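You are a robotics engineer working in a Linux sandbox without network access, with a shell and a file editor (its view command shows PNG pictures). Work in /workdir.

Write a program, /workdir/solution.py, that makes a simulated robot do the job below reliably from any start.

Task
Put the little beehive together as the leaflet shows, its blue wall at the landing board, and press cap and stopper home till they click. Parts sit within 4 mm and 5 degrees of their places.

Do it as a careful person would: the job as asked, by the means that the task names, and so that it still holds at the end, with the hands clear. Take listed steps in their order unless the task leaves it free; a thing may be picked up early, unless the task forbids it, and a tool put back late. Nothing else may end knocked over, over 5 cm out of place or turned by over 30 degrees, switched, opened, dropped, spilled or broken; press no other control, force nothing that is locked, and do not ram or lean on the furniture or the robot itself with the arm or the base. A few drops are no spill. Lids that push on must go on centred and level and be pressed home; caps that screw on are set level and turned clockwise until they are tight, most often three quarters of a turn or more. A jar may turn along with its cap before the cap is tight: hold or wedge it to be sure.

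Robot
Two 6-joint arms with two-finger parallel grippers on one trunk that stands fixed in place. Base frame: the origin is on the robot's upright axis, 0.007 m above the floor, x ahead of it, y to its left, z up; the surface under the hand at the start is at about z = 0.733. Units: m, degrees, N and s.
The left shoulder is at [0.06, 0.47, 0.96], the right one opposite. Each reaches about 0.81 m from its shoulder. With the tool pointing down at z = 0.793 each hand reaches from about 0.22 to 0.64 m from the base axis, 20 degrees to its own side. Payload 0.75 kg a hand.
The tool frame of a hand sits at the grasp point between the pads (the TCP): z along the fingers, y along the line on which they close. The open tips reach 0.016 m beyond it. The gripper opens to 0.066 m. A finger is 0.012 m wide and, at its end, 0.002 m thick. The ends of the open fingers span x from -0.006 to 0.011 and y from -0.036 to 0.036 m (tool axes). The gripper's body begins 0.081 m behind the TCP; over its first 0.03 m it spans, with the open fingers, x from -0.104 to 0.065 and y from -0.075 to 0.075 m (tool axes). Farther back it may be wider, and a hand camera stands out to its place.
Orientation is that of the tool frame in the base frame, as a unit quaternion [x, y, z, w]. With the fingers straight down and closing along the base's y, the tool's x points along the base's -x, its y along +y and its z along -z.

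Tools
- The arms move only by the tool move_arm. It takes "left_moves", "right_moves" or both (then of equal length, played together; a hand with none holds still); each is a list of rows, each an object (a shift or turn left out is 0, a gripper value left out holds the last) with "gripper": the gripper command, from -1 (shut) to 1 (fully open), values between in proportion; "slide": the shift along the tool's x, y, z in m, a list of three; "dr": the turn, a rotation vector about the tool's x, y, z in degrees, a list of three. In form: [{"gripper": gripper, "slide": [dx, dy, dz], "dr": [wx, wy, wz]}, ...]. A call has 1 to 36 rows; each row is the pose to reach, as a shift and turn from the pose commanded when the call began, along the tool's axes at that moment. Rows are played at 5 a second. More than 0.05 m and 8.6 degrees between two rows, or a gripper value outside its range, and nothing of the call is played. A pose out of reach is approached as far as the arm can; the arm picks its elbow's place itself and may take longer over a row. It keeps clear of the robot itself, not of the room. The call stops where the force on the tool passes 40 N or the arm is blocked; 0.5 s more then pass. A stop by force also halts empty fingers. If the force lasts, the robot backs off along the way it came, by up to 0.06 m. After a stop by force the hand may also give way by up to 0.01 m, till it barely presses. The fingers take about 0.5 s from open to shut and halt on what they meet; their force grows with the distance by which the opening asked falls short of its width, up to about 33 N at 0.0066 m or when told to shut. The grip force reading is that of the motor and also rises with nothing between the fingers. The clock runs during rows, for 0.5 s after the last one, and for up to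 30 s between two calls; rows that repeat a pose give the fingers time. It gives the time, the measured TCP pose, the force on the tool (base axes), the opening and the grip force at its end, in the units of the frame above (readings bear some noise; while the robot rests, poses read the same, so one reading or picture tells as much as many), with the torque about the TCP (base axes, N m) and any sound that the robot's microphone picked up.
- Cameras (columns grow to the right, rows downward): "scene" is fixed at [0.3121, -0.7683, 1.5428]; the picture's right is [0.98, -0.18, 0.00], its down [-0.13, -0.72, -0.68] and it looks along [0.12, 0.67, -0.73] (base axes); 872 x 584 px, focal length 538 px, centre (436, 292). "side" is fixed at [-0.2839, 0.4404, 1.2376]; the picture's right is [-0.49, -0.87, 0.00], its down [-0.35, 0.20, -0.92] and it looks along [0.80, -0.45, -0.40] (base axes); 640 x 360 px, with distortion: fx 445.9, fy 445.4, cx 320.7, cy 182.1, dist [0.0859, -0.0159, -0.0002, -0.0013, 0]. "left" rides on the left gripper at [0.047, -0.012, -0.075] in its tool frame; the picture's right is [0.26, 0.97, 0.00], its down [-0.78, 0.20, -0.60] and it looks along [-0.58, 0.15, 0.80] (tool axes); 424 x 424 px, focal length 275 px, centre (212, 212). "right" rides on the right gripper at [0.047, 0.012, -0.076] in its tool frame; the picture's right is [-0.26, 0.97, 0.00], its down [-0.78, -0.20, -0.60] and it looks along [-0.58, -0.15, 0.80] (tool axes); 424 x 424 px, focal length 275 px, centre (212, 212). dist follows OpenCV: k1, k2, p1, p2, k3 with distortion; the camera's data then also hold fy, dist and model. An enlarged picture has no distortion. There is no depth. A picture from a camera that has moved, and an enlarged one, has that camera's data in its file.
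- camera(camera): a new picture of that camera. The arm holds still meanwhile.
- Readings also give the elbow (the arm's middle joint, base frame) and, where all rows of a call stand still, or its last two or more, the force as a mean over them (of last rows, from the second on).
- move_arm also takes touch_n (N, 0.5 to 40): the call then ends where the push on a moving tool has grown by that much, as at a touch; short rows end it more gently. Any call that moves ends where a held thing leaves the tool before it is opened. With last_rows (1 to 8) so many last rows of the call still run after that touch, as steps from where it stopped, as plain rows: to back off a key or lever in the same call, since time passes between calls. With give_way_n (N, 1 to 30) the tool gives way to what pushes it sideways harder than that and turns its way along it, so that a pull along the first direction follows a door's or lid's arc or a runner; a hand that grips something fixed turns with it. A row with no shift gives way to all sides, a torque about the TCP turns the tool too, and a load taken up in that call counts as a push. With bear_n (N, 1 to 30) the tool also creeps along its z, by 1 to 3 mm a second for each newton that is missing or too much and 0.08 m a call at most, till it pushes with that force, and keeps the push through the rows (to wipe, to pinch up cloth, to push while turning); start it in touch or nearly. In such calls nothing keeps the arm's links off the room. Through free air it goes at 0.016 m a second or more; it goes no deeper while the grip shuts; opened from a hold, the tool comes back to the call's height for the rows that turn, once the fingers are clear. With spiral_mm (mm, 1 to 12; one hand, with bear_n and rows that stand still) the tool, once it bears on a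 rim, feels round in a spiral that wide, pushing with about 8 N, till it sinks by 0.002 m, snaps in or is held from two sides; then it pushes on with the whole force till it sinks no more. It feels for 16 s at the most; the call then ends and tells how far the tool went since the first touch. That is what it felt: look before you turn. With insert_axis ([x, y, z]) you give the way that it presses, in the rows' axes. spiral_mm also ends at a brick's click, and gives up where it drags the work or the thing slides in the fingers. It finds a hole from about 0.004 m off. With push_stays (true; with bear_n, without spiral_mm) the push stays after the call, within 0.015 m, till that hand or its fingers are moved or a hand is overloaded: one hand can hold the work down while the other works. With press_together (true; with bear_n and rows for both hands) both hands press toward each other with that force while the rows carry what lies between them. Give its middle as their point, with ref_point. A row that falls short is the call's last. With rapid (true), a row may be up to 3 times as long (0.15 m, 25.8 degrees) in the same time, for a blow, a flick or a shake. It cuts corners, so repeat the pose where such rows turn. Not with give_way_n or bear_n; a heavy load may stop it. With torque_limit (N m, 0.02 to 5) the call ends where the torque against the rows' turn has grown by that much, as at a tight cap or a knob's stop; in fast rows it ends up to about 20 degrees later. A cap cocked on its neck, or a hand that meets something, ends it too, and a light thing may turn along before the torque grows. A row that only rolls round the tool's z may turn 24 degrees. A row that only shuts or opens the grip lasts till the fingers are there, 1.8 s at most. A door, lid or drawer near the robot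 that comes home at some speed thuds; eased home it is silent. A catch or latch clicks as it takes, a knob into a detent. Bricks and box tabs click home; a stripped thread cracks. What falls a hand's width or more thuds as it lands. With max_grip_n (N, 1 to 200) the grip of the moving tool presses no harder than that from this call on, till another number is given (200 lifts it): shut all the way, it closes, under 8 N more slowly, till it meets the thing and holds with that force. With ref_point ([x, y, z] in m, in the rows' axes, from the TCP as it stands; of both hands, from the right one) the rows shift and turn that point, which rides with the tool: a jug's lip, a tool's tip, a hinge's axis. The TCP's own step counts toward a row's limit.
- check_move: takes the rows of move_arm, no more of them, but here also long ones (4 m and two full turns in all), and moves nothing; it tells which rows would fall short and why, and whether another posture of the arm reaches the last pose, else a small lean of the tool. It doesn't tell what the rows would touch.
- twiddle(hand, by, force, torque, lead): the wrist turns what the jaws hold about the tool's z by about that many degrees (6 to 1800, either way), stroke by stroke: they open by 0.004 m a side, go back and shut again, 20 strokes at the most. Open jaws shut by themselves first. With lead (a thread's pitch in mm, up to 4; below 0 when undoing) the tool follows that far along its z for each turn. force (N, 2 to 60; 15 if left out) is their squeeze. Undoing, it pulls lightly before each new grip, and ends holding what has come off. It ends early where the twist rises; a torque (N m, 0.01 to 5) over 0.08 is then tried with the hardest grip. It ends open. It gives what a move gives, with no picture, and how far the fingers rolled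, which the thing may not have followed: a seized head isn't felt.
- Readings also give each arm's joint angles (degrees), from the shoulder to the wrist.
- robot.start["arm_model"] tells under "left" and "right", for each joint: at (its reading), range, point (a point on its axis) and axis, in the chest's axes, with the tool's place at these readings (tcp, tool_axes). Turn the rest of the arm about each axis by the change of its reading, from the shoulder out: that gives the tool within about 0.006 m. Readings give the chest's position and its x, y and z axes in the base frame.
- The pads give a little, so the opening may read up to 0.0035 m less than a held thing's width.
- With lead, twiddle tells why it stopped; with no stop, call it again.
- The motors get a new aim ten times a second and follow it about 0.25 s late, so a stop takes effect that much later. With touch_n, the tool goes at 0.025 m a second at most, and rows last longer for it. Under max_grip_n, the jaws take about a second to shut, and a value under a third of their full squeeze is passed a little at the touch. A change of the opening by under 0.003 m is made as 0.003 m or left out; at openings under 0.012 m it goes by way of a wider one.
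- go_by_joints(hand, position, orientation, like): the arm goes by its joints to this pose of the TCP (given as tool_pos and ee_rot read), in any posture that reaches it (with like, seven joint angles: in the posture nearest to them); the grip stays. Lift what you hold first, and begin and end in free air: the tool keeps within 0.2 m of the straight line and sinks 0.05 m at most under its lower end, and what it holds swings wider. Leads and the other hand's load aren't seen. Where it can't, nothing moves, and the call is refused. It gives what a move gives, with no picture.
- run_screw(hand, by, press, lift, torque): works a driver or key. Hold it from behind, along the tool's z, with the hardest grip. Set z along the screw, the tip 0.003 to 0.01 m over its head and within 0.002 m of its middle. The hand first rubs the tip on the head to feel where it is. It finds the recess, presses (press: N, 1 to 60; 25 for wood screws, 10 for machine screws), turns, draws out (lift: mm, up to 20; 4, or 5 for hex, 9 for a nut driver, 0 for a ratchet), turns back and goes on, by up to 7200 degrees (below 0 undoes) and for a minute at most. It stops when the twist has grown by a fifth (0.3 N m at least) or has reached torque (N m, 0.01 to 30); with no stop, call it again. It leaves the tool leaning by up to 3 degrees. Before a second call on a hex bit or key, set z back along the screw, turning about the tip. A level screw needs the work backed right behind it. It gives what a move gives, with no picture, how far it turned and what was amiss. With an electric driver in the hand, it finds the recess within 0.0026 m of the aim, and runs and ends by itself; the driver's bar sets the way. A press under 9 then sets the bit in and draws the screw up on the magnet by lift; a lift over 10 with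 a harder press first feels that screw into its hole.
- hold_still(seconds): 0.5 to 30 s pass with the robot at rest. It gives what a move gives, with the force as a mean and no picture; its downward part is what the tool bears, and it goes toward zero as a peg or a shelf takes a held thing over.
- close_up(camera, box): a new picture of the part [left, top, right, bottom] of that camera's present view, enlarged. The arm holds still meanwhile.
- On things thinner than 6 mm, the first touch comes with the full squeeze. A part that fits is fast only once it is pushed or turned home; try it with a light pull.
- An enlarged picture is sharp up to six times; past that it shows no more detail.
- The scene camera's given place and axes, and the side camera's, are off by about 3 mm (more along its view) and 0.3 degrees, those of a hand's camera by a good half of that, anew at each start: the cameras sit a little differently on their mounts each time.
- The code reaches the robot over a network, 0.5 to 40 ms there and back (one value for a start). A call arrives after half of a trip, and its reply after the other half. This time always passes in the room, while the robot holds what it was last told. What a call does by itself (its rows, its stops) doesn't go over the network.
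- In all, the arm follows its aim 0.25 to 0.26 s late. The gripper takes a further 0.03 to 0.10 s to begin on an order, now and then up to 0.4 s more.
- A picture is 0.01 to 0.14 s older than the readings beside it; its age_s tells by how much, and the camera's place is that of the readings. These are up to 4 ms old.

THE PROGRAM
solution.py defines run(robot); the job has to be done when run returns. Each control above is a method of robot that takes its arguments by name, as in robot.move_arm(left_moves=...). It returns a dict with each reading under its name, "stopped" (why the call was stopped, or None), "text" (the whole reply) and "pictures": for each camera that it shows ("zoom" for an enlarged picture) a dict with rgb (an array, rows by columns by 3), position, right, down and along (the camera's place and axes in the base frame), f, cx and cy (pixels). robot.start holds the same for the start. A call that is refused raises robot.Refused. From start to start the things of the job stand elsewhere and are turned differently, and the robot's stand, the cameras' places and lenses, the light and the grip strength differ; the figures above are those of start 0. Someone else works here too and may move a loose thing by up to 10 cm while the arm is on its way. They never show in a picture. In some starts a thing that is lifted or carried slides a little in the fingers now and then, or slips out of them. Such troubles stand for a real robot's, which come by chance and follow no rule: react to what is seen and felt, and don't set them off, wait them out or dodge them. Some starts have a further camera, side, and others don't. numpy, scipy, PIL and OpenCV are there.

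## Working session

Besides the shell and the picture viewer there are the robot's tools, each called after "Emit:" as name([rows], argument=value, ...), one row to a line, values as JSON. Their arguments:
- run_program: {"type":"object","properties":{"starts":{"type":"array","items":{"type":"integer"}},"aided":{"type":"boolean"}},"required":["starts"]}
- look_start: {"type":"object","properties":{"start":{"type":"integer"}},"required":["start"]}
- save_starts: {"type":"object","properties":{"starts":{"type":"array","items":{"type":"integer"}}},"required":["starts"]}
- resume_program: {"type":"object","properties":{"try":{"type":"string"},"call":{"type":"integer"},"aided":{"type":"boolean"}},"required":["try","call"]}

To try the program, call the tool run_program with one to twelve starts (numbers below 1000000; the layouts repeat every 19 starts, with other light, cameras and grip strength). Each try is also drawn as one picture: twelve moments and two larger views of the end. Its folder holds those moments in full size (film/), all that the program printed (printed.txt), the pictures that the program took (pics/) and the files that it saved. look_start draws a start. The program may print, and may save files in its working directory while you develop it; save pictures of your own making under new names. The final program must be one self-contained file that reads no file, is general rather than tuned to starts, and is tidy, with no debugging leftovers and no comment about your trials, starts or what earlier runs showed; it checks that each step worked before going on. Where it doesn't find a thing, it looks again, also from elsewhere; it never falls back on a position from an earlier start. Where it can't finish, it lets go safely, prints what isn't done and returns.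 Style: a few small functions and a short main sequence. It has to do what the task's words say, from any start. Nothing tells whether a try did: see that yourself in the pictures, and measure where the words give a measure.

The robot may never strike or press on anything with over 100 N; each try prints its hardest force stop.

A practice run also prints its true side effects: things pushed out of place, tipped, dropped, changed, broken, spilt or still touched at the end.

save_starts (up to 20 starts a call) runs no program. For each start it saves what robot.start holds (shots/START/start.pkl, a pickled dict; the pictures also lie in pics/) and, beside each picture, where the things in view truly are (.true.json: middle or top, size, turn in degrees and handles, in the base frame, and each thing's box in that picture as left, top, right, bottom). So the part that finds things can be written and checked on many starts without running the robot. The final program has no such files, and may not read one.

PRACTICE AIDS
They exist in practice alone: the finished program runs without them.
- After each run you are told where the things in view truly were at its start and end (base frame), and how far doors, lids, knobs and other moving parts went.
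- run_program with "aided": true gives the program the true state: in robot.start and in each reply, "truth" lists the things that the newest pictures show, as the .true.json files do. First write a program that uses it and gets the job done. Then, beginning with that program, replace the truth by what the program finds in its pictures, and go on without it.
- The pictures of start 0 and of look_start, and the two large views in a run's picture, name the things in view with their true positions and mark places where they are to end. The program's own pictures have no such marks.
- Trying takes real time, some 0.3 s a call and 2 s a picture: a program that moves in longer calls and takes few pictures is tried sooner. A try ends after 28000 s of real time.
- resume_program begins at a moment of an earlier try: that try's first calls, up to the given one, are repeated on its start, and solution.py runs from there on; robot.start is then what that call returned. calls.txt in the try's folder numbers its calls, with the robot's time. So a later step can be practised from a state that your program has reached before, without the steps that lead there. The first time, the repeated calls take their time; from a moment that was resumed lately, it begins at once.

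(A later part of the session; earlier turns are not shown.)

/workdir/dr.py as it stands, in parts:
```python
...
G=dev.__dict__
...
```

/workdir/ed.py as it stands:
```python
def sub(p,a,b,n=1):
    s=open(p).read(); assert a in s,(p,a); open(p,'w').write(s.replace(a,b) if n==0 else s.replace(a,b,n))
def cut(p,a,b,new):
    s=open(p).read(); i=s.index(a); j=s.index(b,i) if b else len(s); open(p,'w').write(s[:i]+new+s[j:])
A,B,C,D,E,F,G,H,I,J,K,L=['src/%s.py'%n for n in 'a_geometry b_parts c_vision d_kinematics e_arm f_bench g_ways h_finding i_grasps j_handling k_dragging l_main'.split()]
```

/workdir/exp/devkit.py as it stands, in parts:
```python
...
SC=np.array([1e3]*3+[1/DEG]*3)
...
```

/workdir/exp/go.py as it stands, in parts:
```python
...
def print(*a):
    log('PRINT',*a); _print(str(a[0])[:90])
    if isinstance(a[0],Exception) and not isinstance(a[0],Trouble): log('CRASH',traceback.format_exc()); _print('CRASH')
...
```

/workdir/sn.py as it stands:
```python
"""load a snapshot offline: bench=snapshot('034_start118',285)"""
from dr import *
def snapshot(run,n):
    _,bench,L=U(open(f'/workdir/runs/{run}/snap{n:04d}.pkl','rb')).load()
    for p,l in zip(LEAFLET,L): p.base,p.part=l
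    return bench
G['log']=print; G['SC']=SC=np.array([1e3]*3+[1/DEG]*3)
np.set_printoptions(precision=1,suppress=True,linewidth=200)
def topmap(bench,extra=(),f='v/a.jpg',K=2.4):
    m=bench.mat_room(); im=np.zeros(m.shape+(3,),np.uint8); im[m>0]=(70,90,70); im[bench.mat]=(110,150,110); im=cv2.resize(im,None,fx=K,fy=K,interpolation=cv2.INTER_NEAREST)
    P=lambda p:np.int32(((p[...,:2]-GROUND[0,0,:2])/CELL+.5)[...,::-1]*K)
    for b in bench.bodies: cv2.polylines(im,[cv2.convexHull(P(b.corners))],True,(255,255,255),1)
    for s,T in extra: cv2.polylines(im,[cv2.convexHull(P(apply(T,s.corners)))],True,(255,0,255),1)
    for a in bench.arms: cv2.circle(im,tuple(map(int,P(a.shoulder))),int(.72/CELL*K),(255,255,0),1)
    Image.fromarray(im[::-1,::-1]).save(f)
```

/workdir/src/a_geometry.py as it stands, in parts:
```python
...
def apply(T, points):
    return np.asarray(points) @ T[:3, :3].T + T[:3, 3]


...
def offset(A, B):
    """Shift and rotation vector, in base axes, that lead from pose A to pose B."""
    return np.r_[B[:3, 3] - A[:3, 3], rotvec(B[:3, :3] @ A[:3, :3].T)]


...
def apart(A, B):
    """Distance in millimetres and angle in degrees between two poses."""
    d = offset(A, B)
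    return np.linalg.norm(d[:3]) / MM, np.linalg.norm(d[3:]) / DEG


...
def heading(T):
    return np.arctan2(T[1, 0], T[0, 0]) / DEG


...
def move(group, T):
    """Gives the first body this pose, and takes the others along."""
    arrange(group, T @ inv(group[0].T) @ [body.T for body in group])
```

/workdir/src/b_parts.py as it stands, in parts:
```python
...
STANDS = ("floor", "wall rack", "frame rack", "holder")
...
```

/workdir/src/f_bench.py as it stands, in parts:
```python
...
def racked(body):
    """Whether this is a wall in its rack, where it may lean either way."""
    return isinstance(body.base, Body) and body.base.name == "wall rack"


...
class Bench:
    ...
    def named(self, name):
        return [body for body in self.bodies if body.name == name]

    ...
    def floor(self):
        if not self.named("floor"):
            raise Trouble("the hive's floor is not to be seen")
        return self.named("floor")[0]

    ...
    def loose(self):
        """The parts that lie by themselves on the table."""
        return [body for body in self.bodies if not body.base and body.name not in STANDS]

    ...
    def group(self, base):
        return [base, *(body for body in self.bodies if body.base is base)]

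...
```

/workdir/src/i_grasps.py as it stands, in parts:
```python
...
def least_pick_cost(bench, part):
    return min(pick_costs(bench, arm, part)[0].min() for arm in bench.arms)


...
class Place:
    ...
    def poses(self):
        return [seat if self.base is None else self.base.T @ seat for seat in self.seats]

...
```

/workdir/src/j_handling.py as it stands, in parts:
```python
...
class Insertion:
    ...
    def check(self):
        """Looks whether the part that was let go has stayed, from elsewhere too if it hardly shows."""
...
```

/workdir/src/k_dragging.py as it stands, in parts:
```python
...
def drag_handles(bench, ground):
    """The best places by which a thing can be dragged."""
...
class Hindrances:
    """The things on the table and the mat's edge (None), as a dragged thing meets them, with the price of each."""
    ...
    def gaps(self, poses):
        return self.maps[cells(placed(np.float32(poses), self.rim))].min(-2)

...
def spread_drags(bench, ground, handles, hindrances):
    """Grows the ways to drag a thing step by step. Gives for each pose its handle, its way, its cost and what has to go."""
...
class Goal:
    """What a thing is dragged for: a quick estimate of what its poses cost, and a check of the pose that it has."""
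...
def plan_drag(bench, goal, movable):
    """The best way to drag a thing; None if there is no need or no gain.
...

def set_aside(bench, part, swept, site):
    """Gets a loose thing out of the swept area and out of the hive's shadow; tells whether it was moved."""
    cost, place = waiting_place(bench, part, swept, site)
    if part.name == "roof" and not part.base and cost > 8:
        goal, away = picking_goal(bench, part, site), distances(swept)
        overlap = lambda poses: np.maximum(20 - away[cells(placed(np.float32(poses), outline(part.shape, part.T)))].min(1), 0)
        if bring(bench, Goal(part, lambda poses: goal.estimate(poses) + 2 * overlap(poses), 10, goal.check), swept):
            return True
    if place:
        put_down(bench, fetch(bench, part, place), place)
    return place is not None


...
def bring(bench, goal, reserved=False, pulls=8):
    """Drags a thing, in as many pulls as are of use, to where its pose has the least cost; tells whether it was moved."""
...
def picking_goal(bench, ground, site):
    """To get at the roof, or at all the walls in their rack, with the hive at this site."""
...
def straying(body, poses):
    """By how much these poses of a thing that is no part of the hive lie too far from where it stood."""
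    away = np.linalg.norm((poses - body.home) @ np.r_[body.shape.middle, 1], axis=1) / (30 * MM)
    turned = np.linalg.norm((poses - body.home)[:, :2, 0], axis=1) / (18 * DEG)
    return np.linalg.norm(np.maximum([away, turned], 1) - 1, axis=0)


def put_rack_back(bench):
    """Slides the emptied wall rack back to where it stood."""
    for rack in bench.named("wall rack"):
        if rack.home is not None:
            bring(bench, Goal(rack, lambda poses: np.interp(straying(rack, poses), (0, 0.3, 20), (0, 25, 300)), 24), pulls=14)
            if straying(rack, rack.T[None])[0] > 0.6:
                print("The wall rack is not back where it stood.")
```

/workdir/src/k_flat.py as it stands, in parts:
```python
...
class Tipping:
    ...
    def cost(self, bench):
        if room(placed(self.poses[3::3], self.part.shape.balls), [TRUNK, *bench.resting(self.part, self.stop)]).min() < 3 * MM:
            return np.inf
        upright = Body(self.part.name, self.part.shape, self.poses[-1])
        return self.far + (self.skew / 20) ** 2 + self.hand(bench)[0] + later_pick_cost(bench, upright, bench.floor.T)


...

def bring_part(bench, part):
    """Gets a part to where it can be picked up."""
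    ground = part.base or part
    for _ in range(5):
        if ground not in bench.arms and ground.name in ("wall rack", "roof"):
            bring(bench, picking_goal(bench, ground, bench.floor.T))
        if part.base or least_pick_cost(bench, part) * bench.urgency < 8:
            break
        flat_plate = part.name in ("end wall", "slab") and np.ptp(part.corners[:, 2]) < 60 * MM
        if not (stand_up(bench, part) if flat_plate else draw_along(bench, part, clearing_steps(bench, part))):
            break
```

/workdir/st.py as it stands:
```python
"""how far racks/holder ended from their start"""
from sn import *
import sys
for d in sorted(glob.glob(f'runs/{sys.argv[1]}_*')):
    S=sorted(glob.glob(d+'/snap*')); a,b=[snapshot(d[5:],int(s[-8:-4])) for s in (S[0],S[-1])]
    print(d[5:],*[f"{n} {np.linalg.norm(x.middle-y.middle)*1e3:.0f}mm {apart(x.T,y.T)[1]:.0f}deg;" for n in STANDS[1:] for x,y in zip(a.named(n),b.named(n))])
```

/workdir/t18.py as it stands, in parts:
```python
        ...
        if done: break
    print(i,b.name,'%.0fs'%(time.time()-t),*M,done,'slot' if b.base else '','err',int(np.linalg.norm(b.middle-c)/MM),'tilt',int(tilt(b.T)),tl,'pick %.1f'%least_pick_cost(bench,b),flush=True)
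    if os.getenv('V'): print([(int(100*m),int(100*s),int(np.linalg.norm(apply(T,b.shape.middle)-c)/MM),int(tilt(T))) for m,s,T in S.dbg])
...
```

```bash
cd /workdir; python3 st.py 069 | cut -c1-50; for s in 185 201; do echo == $s; awk '/TIDY/{f=1} f' runs/069_start$s/log.txt | grep -E "SNAP|drag plan|stage|PRINT|PINCH" | sed -E 's/footing 0.09//; s/ y \[.*\] ([0-9.]+) q/ \1 q/; s/try.*//' | cut -c1-150 | head -40; done; grep -B3 "met something" runs/069_start192/log.txt | cut -c1-200
```

```text
069_start185 wall rack 116mm 36deg; frame rack 2mm
069_start192 wall rack 21mm 11deg; frame rack 2mm 
069_start195 wall rack 28mm 15deg; frame rack 1mm 
069_start199 wall rack 24mm 13deg; frame rack 2mm 
069_start200 wall rack 34mm 11deg; frame rack 1mm 
069_start201 wall rack 103mm 24deg; frame rack 5mm
== 185
[1773 2510] SNAP TIDY call 1773 clock 1543.7
[1773 2510] PRINT The wall rack is not back where it stood.
[1774 2513] SNAP END call 1774 clock 1550.7
[1774 2513] PRINT missing []
== 201
[1792 2569] SNAP TIDY call 1792 clock 1628.7
[1792 2571]    drag plan wall rack merit 67.7 from 116.5 [  8.1 109.5 -31. ] 10 of 10 
[1793 2573] PINCH left wall rack lean 0 at [-30.  -88.2  25. ] z [ 0.   0.7 -0.7] 0.0 q [-46.8  66.   44.4  29.3  29.6 -40.5]
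[1816 2600]    stage [  3.4  36.6 -13. ] went [ 4.3 21.  -6.7]  crept [-1.7  4.4  9.4]
[1825 2615]    stage [  5.7  50.  -14.3] went [10.5 28.2 -5.5]  crept [-3.8  1.5  8.7]
[1833 2625]    stage [  3.5  61.8 -11.9] went [ 6.5 45.7 -7.1]  crept [-4.  -0.5  7.1]
[1842 2635]    drag plan wall rack merit 55.0 from 68.9 [ 10.4  26.  -10.6] 3 of 3 
[1842 2635] PINCH left wall rack lean 0 at [-30.  -88.2  25. ] z [-0.4  0.6 -0.7] 0.0 q [-37.2  58.5  60.   38.9  23.1 -51.4]
[1862 2655]    stage [11.4 25.  -9.8] went [ 8.3 -0.5 -1.8]  crept [-3.9  3.3  4.5]
[1871 2664]    drag plan wall rack merit 51.3 from 65.9 [ 6.  31.3 -8.9] 3 of 3 
[1871 2664] PINCH left wall rack lean 0 at [-30.  -88.2  25. ] z [ 0.   0.7 -0.7] 0.0 q [-27.5  62.   52.7 -35.8  27.   48.7]
[1884 2676] PRINT the left hand falls short
[1895 2696] PRINT The wall rack is not back where it stood.
[1895 2696] SNAP END call 1895 clock 1725.7
[1895 2696] PRINT missing []
[461 688] look yellow slide 0.37/510 moved [ 5.6 -1.2 -7.1 -0.8 -3.8  0. ] 5 views all 0.36 cpu 0.8
[464 692] look yellow slide 0.38/203 moved [-0.1 -0.  -0.1 -0.  -0.1  0.1] 3 views all 0.41 cpu 1.2
[469 698] look yellow slide 0.42/370 moved [ 0.1 -0.7 -0.3  0.1  0.1 -0. ] right [ 0.2 -0.7 -0.5 -0.   0.  -0.1] 4 views all 0.39 cpu 0.7
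[470 699] PRINT the right hand has met something
```

```bash
cd /workdir && grep -E "^\[(45[0-9]|46[0-9]|47[0-9]|480) " runs/069_start192/log.txt | cut -c1-210 | tail -9; sed -n '470,471p' runs/069_start192/calls.txt | cut -c1-200; cat > /tmp/m1.py <<'EOF'
from sn import *
ims=[]
for run,n in (('069_start185',1773),('069_start201',1895)):
    b=snapshot(run,n); r=b.named('wall rack')[0]
    topmap(b,[(r.shape,r.home)],f='/tmp/t.png',K=2); im=np.array(Image.open('/tmp/t.png')); ims.append(im[80:560,200:800])
    print(r.middle,heading(r.T),apply(r.home,r.shape.middle),heading(r.home))
    for h in drag_handles(b,r): print('  ',h.arm.side,h.point*1e3,'%.1f'%h.costs.min(),end=';')
    print()
Image.fromarray(np.hstack(ims)).save('v/a.jpg')
EOF
export OMP_NUM_THREADS=1 OPENBLAS_NUM_THREADS=1; PYTHONPATH=$PYTHONPATH:/workdir python3 /tmp/m1.py
```

```text
[451 664] SEIZE right gap 42.8
[454 673] SET_IN right yellow slide at [ 0.  -6.2 67.4] z [-0. -0. -1.] y [-1.  0. -0.]
[461 688] look yellow slide 0.37/510 moved [ 5.6 -1.2 -7.1 -0.8 -3.8  0. ] 5 views all 0.36 cpu 0.8
[464 692] look yellow slide 0.38/203 moved [-0.1 -0.  -0.1 -0.  -0.1  0.1] 3 views all 0.41 cpu 1.2
[469 698] look yellow slide 0.42/370 moved [ 0.1 -0.7 -0.3  0.1  0.1 -0. ] right [ 0.2 -0.7 -0.5 -0.   0.  -0.1] 4 views all 0.39 cpu 0.7
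[470 699] PRINT the right hand has met something
[470 699] RECOVER
[476 705] look yellow slide 0.40/313 moved [ 0.8 -1.1 -0.9 -0.5  0.   0.1] right [ 0.9 -0.7 -0.7 -0.1 -0.  -0.1] 4 views all 0.37 cpu 1.5
[479 708] look yellow slide 0.42/429 moved [ 0.5  0.  -0.7  0.3 -0.3 -0.6] 3 views all 0.42 cpu 0.5
470 453.5 s move_arm
471 454.4 s move_arm
[0.7 0.  0.7] -53.038956863693706 [0.7 0.1 0.7] -88.78556961166913
   left [-118.  -75.    8.] 0.8;   left [-118.  -19.    8.] 1.5;   left [-118.   37.    8.] 2.7;   left [ -70. -116.    8.] 3.0;
[0.7 0.  0.7] -147.09098948279626 [0.7 0.1 0.7] -123.17897619159622
   left [ 30.  -88.2  25. ] 0.5;   left [  -0. -116.    8.] 0.8;   left [118. -75.   8.] 0.8;   left [ 30.  -46.3  25. ] 1.5;   left [-30.  -88.2  25. ] 1.9;   right [118. -75.   8.] 2.4;   left [ 40.  -98.7  11. ] 4.1;   left [  70. -116.    8.] 4.6;   left [ -0.  -98.7  11. ] 5.4;   left [-40.  -98.7  11. ] 8.0;
```

View /workdir/v/a.jpg

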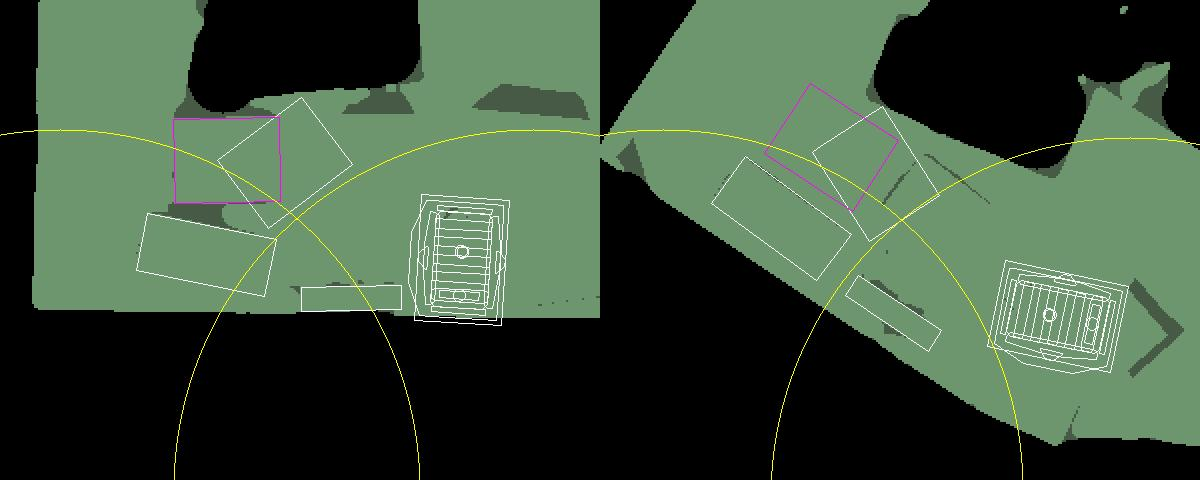

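```bash
cd /workdir && grep -n "def bring_part" -A16 src/k_flat.py; cat > /tmp/e.py <<'EOF'
from ed import *
cut(K,'def put_rack_back(','''                print("The wall rack''','''def homing_goal(rack):
    return Goal(rack, lambda poses: np.interp(straying(rack, poses), (0, 0.3, 20), (0, 25, 300)), 24)


def draw_rack_back(bench, rack):
    """Where the empty rack could not be slid home, draws it back by its last wall, as far as that stays within reach."""
    emptied, homing, picking = copy.copy(bench), homing_goal(rack), picking_goal(bench, rack, bench.floor.T)
    emptied.bodies = [body for body in bench.bodies if body.name in STANDS]
    plan = plan_drag(emptied, homing, [])
    if homing.cost(emptied, plan[1][-1] if plan else rack.T) > 32:
        bring(bench, Goal(rack, lambda poses: homing.estimate(poses) + 2 * picking.estimate(poses), 45,
                          lambda: homing.cost(bench, rack.T) + 4 * picking.check()), pulls=4)


def put_rack_back(bench):
    """Slides the emptied wall rack back to where it stood."""
    for rack in bench.named("wall rack"):
        if rack.home is not None:
            bring(bench, homing_goal(rack), pulls=14)
            if straying(rack, rack.T[None])[0] > 0.6:
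''')
sub(L,'''        bring_part(bench, part)
''','''        bring_part(bench, part)
        if racked(part) and bench.group(part.base)[1:] == [part] and bench.urgency == 1:
            draw_rack_back(bench, part.base)
''')
EOF
PYTHONPATH=$PYTHONPATH:/workdir python3 /tmp/e.py; cat mock3.py | head -30; grep -H "FILL 3 " runs/06[89]*/log.txt | cut -c1-80
```

```text
134:def bring_part(bench, part):
135-    """Gets a part to where it can be picked up."""
136-    ground = part.base or part
137-    for _ in range(5):
138-        if ground not in bench.arms and ground.name in ("wall rack", "roof"):
139-            bring(bench, picking_goal(bench, ground, bench.floor.T))
140-        if part.base or least_pick_cost(bench, part) * bench.urgency < 8:
141-            break
142-        flat_plate = part.name in ("end wall", "slab") and np.ptp(part.corners[:, 2]) < 60 * MM
143-        if not (stand_up(bench, part) if flat_plate else draw_along(bench, part, clearing_steps(bench, part))):
144-            break
"""mock run from a snapshot: python3 mock3.py RUN CALL  -> /tmp/mock3_RUN/log.txt"""
import sys,os,pickle,numpy as np
import sn
from mock import Mock
run,call=sys.argv[1],int(sys.argv[2]); src=sn.snapshot(run,call)
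G={'__name__':'sol'}; exec(compile(open('solution.py').read(),'solution.py','exec'),G)
r=Mock(0,G); d=f'/tmp/mock3_{run}'; os.makedirs(d,exist_ok=True); os.chdir(d); os.system('rm -f log.txt *.pkl')
G['fit']=lambda v,b,*a,**k:{x:(0.5,200) for x in b}
def survey(bench):
    bench.bodies=[G['Body'](b.name,G['SHAPES'][b.name],b.T) for b in src.bodies]; bench.mat=src.mat; bench.table.T=src.table.T; bench.beyond=src.beyond; bench.rim=src.rim
    for b,s in zip(bench.bodies,src.bodies): b.base=s.base and bench.bodies[src.bodies.index(s.base)]; b.home=s.home
    for p,q in zip(G['LEAFLET'],sn.LEAFLET):
        if q.part: p.part,p.base=bench.bodies[src.bodies.index(q.part)],bench.floor
    for a,s in zip(bench.arms,src.arms): a.errors[22:25]=s.errors[22:25]
G['survey']=survey
G['take_stock']=lambda b:None
_p=G['pinch']
def p(b,arm,part,k,lean=0): r.width[arm.side]=(G['grasps_of'](part.name).width[k]-0.7)/1e3; return _p(b,arm,part,k,lean)
G['pinch']=p
_b=G['bear_down']
def bd(arm,limit): _b(arm,limit); arm.clicked=limit>30
G['bear_down']=bd
G['run'](r)
os.system('''awk -f /workdir/sm.awk log.txt; echo; grep "drag plan" log.txt''')
runs/068_start198/log.txt:[672 732] SNAP FILL 3 end wall call 672 clock 579.0
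runs/069_start185/log.txt:[755 1143] SNAP FILL 3 end wall call 755 clock 676.7
runs/069_start192/log.txt:[341 529] SNAP FILL 3 end wall call 341 clock 319.6
runs/069_start195/log.txt:[564 809] SNAP FILL 3 end wall call 564 clock 517.8
runs/069_start199/log.txt:[471 707] SNAP FILL 3 end wall call 471 clock 431.8
runs/069_start200/log.txt:[505 685] SNAP FILL 3 end wall call 505 clock 434.9
runs/069_start201/log.txt:[810 1328] SNAP FILL 3 end wall call 810 clock 800.8
```

```bash
cd /workdir && cat > /workdir/rb.py <<'EOF'
"""offline: rack homing with ideal drags. python3 rb.py RUN:call ..."""
from sn import *
def drag(bench,grip,poses):
    h,k,lean=grip; move(bench.group(h.ground),poses[-1]); print('     by',h.arm.side,h.part.name,h.point*1e3,lean,'footing',h.footing,'->',off(h.ground))
off=lambda r:'%.0fmm %.0fdeg'%(np.linalg.norm(r.middle-apply(r.home,r.shape.middle))*1e3,apart(r.T,r.home)[1])
G['drag']=drag; G['log']=lambda *a:None; G['set_aside']=lambda b,p,*a:print('   aside',p.name)
for a in sys.argv[1:]:
    run,n=a.split(':'); b=snapshot(run,int(n)); r=b.named('wall rack')[0]; w=b.group(r)[1]
    print(run,off(r),'pick %.1f'%least_pick_cost(b,w))
    bring_part(b,w); draw_rack_back(b,r); print('   pick %.1f'%least_pick_cost(b,w))
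    b.bodies=[x for x in b.bodies if x.name in STANDS]; put_rack_back(b)
EOF
export OMP_NUM_THREADS=1 OPENBLAS_NUM_THREADS=1; python3 rb.py 069_start185:755 069_start201:810 068_start198:672 > /tmp/a.txt & python3 rb.py 069_start192:341 069_start195:564 069_start199:471 069_start200:505 > /tmp/b.txt; wait; cat /tmp/a.txt /tmp/b.txt
```

```text
069_start185 116mm 36deg pick 1.7
   pick 1.7
The wall rack is not back where it stood.
069_start201 236mm 6deg pick 0.3
     by right wall rack [118. -19.   8.] 0 footing 0.09 -> 192mm 5deg
     by right end wall [ 42.  -46.2  61. ] -9 footing 0.09 -> 140mm 19deg
   pick 2.1
     by right wall rack [118. -19.   8.] 0 footing 0.09 -> 112mm 21deg
The wall rack is not back where it stood.
068_start198 30mm 18deg pick 0.0
   pick 0.0
069_start192 54mm 17deg pick 0.1
   pick 0.1
     by right wall rack [ 40.  -98.7  11. ] 0 footing 0.09 -> 30mm 12deg
069_start195 91mm 41deg pick 0.0
   pick 0.0
     by left wall rack [  0.  -98.7  11. ] 0 footing 0.09 -> 30mm 17deg
069_start199 67mm 34deg pick 0.1
   pick 0.1
     by left wall rack [ -0.  -98.7  11. ] 0 footing 0.09 -> 27mm 11deg
069_start200 35mm 11deg pick 0.1
   pick 0.1
```

```bash
cd /workdir && awk '/FILL 0/{f=1} /FILL 3/{f=0} f' runs/069_start185/log.txt | grep -E "drag plan wall|PINCH.*wall|DRAGGED" | sed -E 's/ y \[.*\] ([0-9.]+) q/ \1 q/; s/try.*//' | cut -c1-140 | tail -14 | head -9; cat > /tmp/m2.py <<'EOF'
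from sn import *
b=snapshot(sys.argv[1],int(sys.argv[2])); r=b.named('wall rack')[0]
H=drag_handles(b,r)
for h in H: print(h.arm.side,h.part.name[:3],h.point*1e3,'%.1f'%h.costs.min(),h.footing,end='; ')
hi=Hindrances(b,r,b.loose()); print('\n',[(x.name if x else None,g) for x,g in zip(hi.bodies,hi.gaps(r.T)) if g<60], 'home',[(x.name if x else None,g) for x,g in zip(hi.bodies,hi.gaps(r.home)) if g<60])
poses,choice,ways,cost,struck=map(np.concatenate,zip(*spread_drags(b,r,H,hi)))
ho=homing_goal(r).estimate(poses); pk=picking_goal(b,r,b.floor.T).estimate(poses)
print('now',homing_goal(r).estimate(r.T[None]))
for j,h in enumerate(H):
    k=np.nonzero(choice==j)[0]
    if len(k):
        k=k[np.argmin((ho+0.3*cost)[k])]; print(j,h.arm.side,h.point*1e3,h.footing,'cost %.1f homing %.1f pick %.1f'%(cost[k],ho[k],pk[k]),offset(r.home,poses[k])[[0,1,5]]*SC[[0,1,5]])
EOF
export OMP_NUM_THREADS=1 OPENBLAS_NUM_THREADS=1; PYTHONPATH=$PYTHONPATH:/workdir python3 /tmp/m2.py 069_start185 755
```

```text
[389 549]    DRAGGED [-2.8  0.4 -0.   0.   0.  -0.7]
[389 552]    drag plan wall rack merit 16.5 from 159.0 [ -47.4 -137.1   47.4] 5 of 14 
[426 591] PINCH left end wall lean 25 at [-40.    1.6  90.8] z [ 0.7  0.3 -0.6] 16.0 q [-14.6  61.3  44.7 -51.1  50.3 -69.6]
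[465 682]    DRAGGED [-0.1 -0.6  0.6  0.   0.  -4.8]
[465 684]    drag plan wall rack merit 15.2 from 151.4 [-46.6 -63.   41.3] 10 of 10 
[465 684] PINCH left end wall lean 0 at [-40.   0.  90.] z [ 0.7  0.  -0.7] 10.0 q [-23.8  56.5  51.1 -45.4  47.6  84.5]
[507 784]    DRAGGED [ 25.   13.3  -0.2   0.    0.  -12. ]
[509 791] PINCH left white wall lean 9 at [-70.    0.7  95.1] z [ 0.7  0.1 -0.7] 13.0 q [-25.7  65.4  32.1 -17.9  39.1  38.8]
[530 819] PINCH right white wall lean 0 at [ 0.  0. 95.] z [ 0.  0. -1.] 10.0 q [  60.8   34.4   81.7  -69.3   58.3 -131. ]
left end [-41.2 -86.5  94.8] 0.6 0.09; left end [-43.1 -87.   76.8] 2.8 0.09; left end [-21.2 -86.6  94.9] 3.2 0.09; left end [-41.2 -86.5  94.8] 0.6 0.22499999999999998; left end [-43.1 -87.   76.8] 2.8 0.22499999999999998; left end [-21.2 -86.6  94.9] 3.2 0.22499999999999998; 
 [(None, np.int8(16)), ('frame rack', np.int8(16))] home [(None, np.int8(12)), ('frame rack', np.int8(29))]
now [63.2]
0 left [-41.2 -86.5  94.8] 0.09 cost 4.9 homing 67.9 pick 6.5 [ -18.2 -112.    39.8]
1 left [-43.1 -87.   76.8] 0.09 cost 4.6 homing 67.7 pick 6.5 [ -18.9 -111.6   39.6]
2 left [-21.2 -86.6  94.9] 0.09 cost 5.1 homing 68.5 pick 6.5 [ -18.5 -114.    39. ]
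3 left [-41.2 -86.5  94.8] 0.22499999999999998 cost 7.9 homing 68.8 pick 6.6 [ -17.7 -116.3   36.9]
4 left [-43.1 -87.   76.8] 0.22499999999999998 cost 7.6 homing 68.3 pick 6.5 [ -19.6 -115.    36.8]
5 left [-21.2 -86.6  94.9] 0.22499999999999998 cost 8.1 homing 68.5 pick 6.5 [ -19.3 -115.9   36.5]
```

```bash
cd /workdir && ls && wc -l src/*.py && diff -r src old/src_ctx18b | head -200
```

```text
__pycache__
build.py
calib.py
dev.py
dq
dr.py
ed.py
ev
exp
fo.py
fw.py
ims.py
lay.py
lb.py
lg
lk.py
lq
mk
mock.py
mock2.py
mock3.py
mont.py
old
p5
par
par2
pics
r_.py
rb.py
rl.py
rp.py
runs
sb.py
shots
sm
sm.awk
sn.py
solution.py
src
st.py
start0
t1.py
t10.py
t11.py
t12.py
t13.py
t14.py
t15.py
t16.py
t17.py
t18.py
t2.py
t3.py
t4.py
t5.py
t6.py
t7.py
t8.py
t9.py
tm.py
tr.py
v
zo.py
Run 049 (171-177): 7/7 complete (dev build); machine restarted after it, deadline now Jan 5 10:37
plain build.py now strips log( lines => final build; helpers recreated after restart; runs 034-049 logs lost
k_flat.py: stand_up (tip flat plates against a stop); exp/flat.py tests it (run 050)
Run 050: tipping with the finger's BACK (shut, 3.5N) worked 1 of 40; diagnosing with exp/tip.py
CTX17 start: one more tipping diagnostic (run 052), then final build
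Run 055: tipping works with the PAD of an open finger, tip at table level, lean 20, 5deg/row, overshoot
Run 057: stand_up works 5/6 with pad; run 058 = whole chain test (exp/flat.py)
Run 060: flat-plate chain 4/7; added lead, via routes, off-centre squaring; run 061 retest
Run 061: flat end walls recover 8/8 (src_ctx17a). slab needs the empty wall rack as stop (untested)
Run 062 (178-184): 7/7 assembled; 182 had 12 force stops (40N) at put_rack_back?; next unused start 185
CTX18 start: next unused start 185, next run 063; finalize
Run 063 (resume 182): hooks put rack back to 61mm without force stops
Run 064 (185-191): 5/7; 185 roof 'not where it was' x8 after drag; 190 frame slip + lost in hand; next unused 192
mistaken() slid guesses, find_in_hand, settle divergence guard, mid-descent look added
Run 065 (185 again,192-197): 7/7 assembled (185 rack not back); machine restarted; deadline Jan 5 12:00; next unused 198
Run 066 failed to run (simulator), 068 (198) ok; next unused 199
Run 069 (185,192,195 again,199-201): 6/6 assembled; 185,201 rack not back; next unused 202
   189 src/a_geometry.py
   124 src/b_parts.py
   226 src/c_vision.py
   139 src/d_kinematics.py
   229 src/e_arm.py
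   239 src/f_bench.py
    81 src/g_ways.py
   392 src/h_finding.py
   247 src/i_grasps.py
   296 src/j_handling.py
   489 src/k_dragging.py
   144 src/k_flat.py
    84 src/l_main.py
  2879 total
diff -r src/k_dragging.py old/src_ctx18b/k_dragging.py
469,482d468
< def homing_goal(rack):
<     return Goal(rack, lambda poses: np.interp(straying(rack, poses), (0, 0.3, 20), (0, 25, 300)), 24)
< 
< 
< def draw_rack_back(bench, rack):
<     """Where the empty rack could not be slid home, draws it back by its last wall, as far as that stays within reach."""
<     emptied, homing, picking = copy.copy(bench), homing_goal(rack), picking_goal(bench, rack, bench.floor.T)
<     emptied.bodies = [body for body in bench.bodies if body.name in STANDS]
<     plan = plan_drag(emptied, homing, [])
<     if homing.cost(emptied, plan[1][-1] if plan else rack.T) > 32:
<         bring(bench, Goal(rack, lambda poses: homing.estimate(poses) + 2 * picking.estimate(poses), 45,
<                           lambda: homing.cost(bench, rack.T) + 4 * picking.check()), pulls=4)
< 
< 
487c473
<             bring(bench, homing_goal(rack), pulls=14)
---
>             bring(bench, Goal(rack, lambda poses: np.interp(straying(rack, poses), (0, 0.3, 20), (0, 25, 300)), 24), pulls=14)
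diff -r src/l_main.py old/src_ctx18b/l_main.py
62,63d61
<         if racked(part) and bench.group(part.base)[1:] == [part] and bench.urgency == 1:
<             draw_rack_back(bench, part.base)
```

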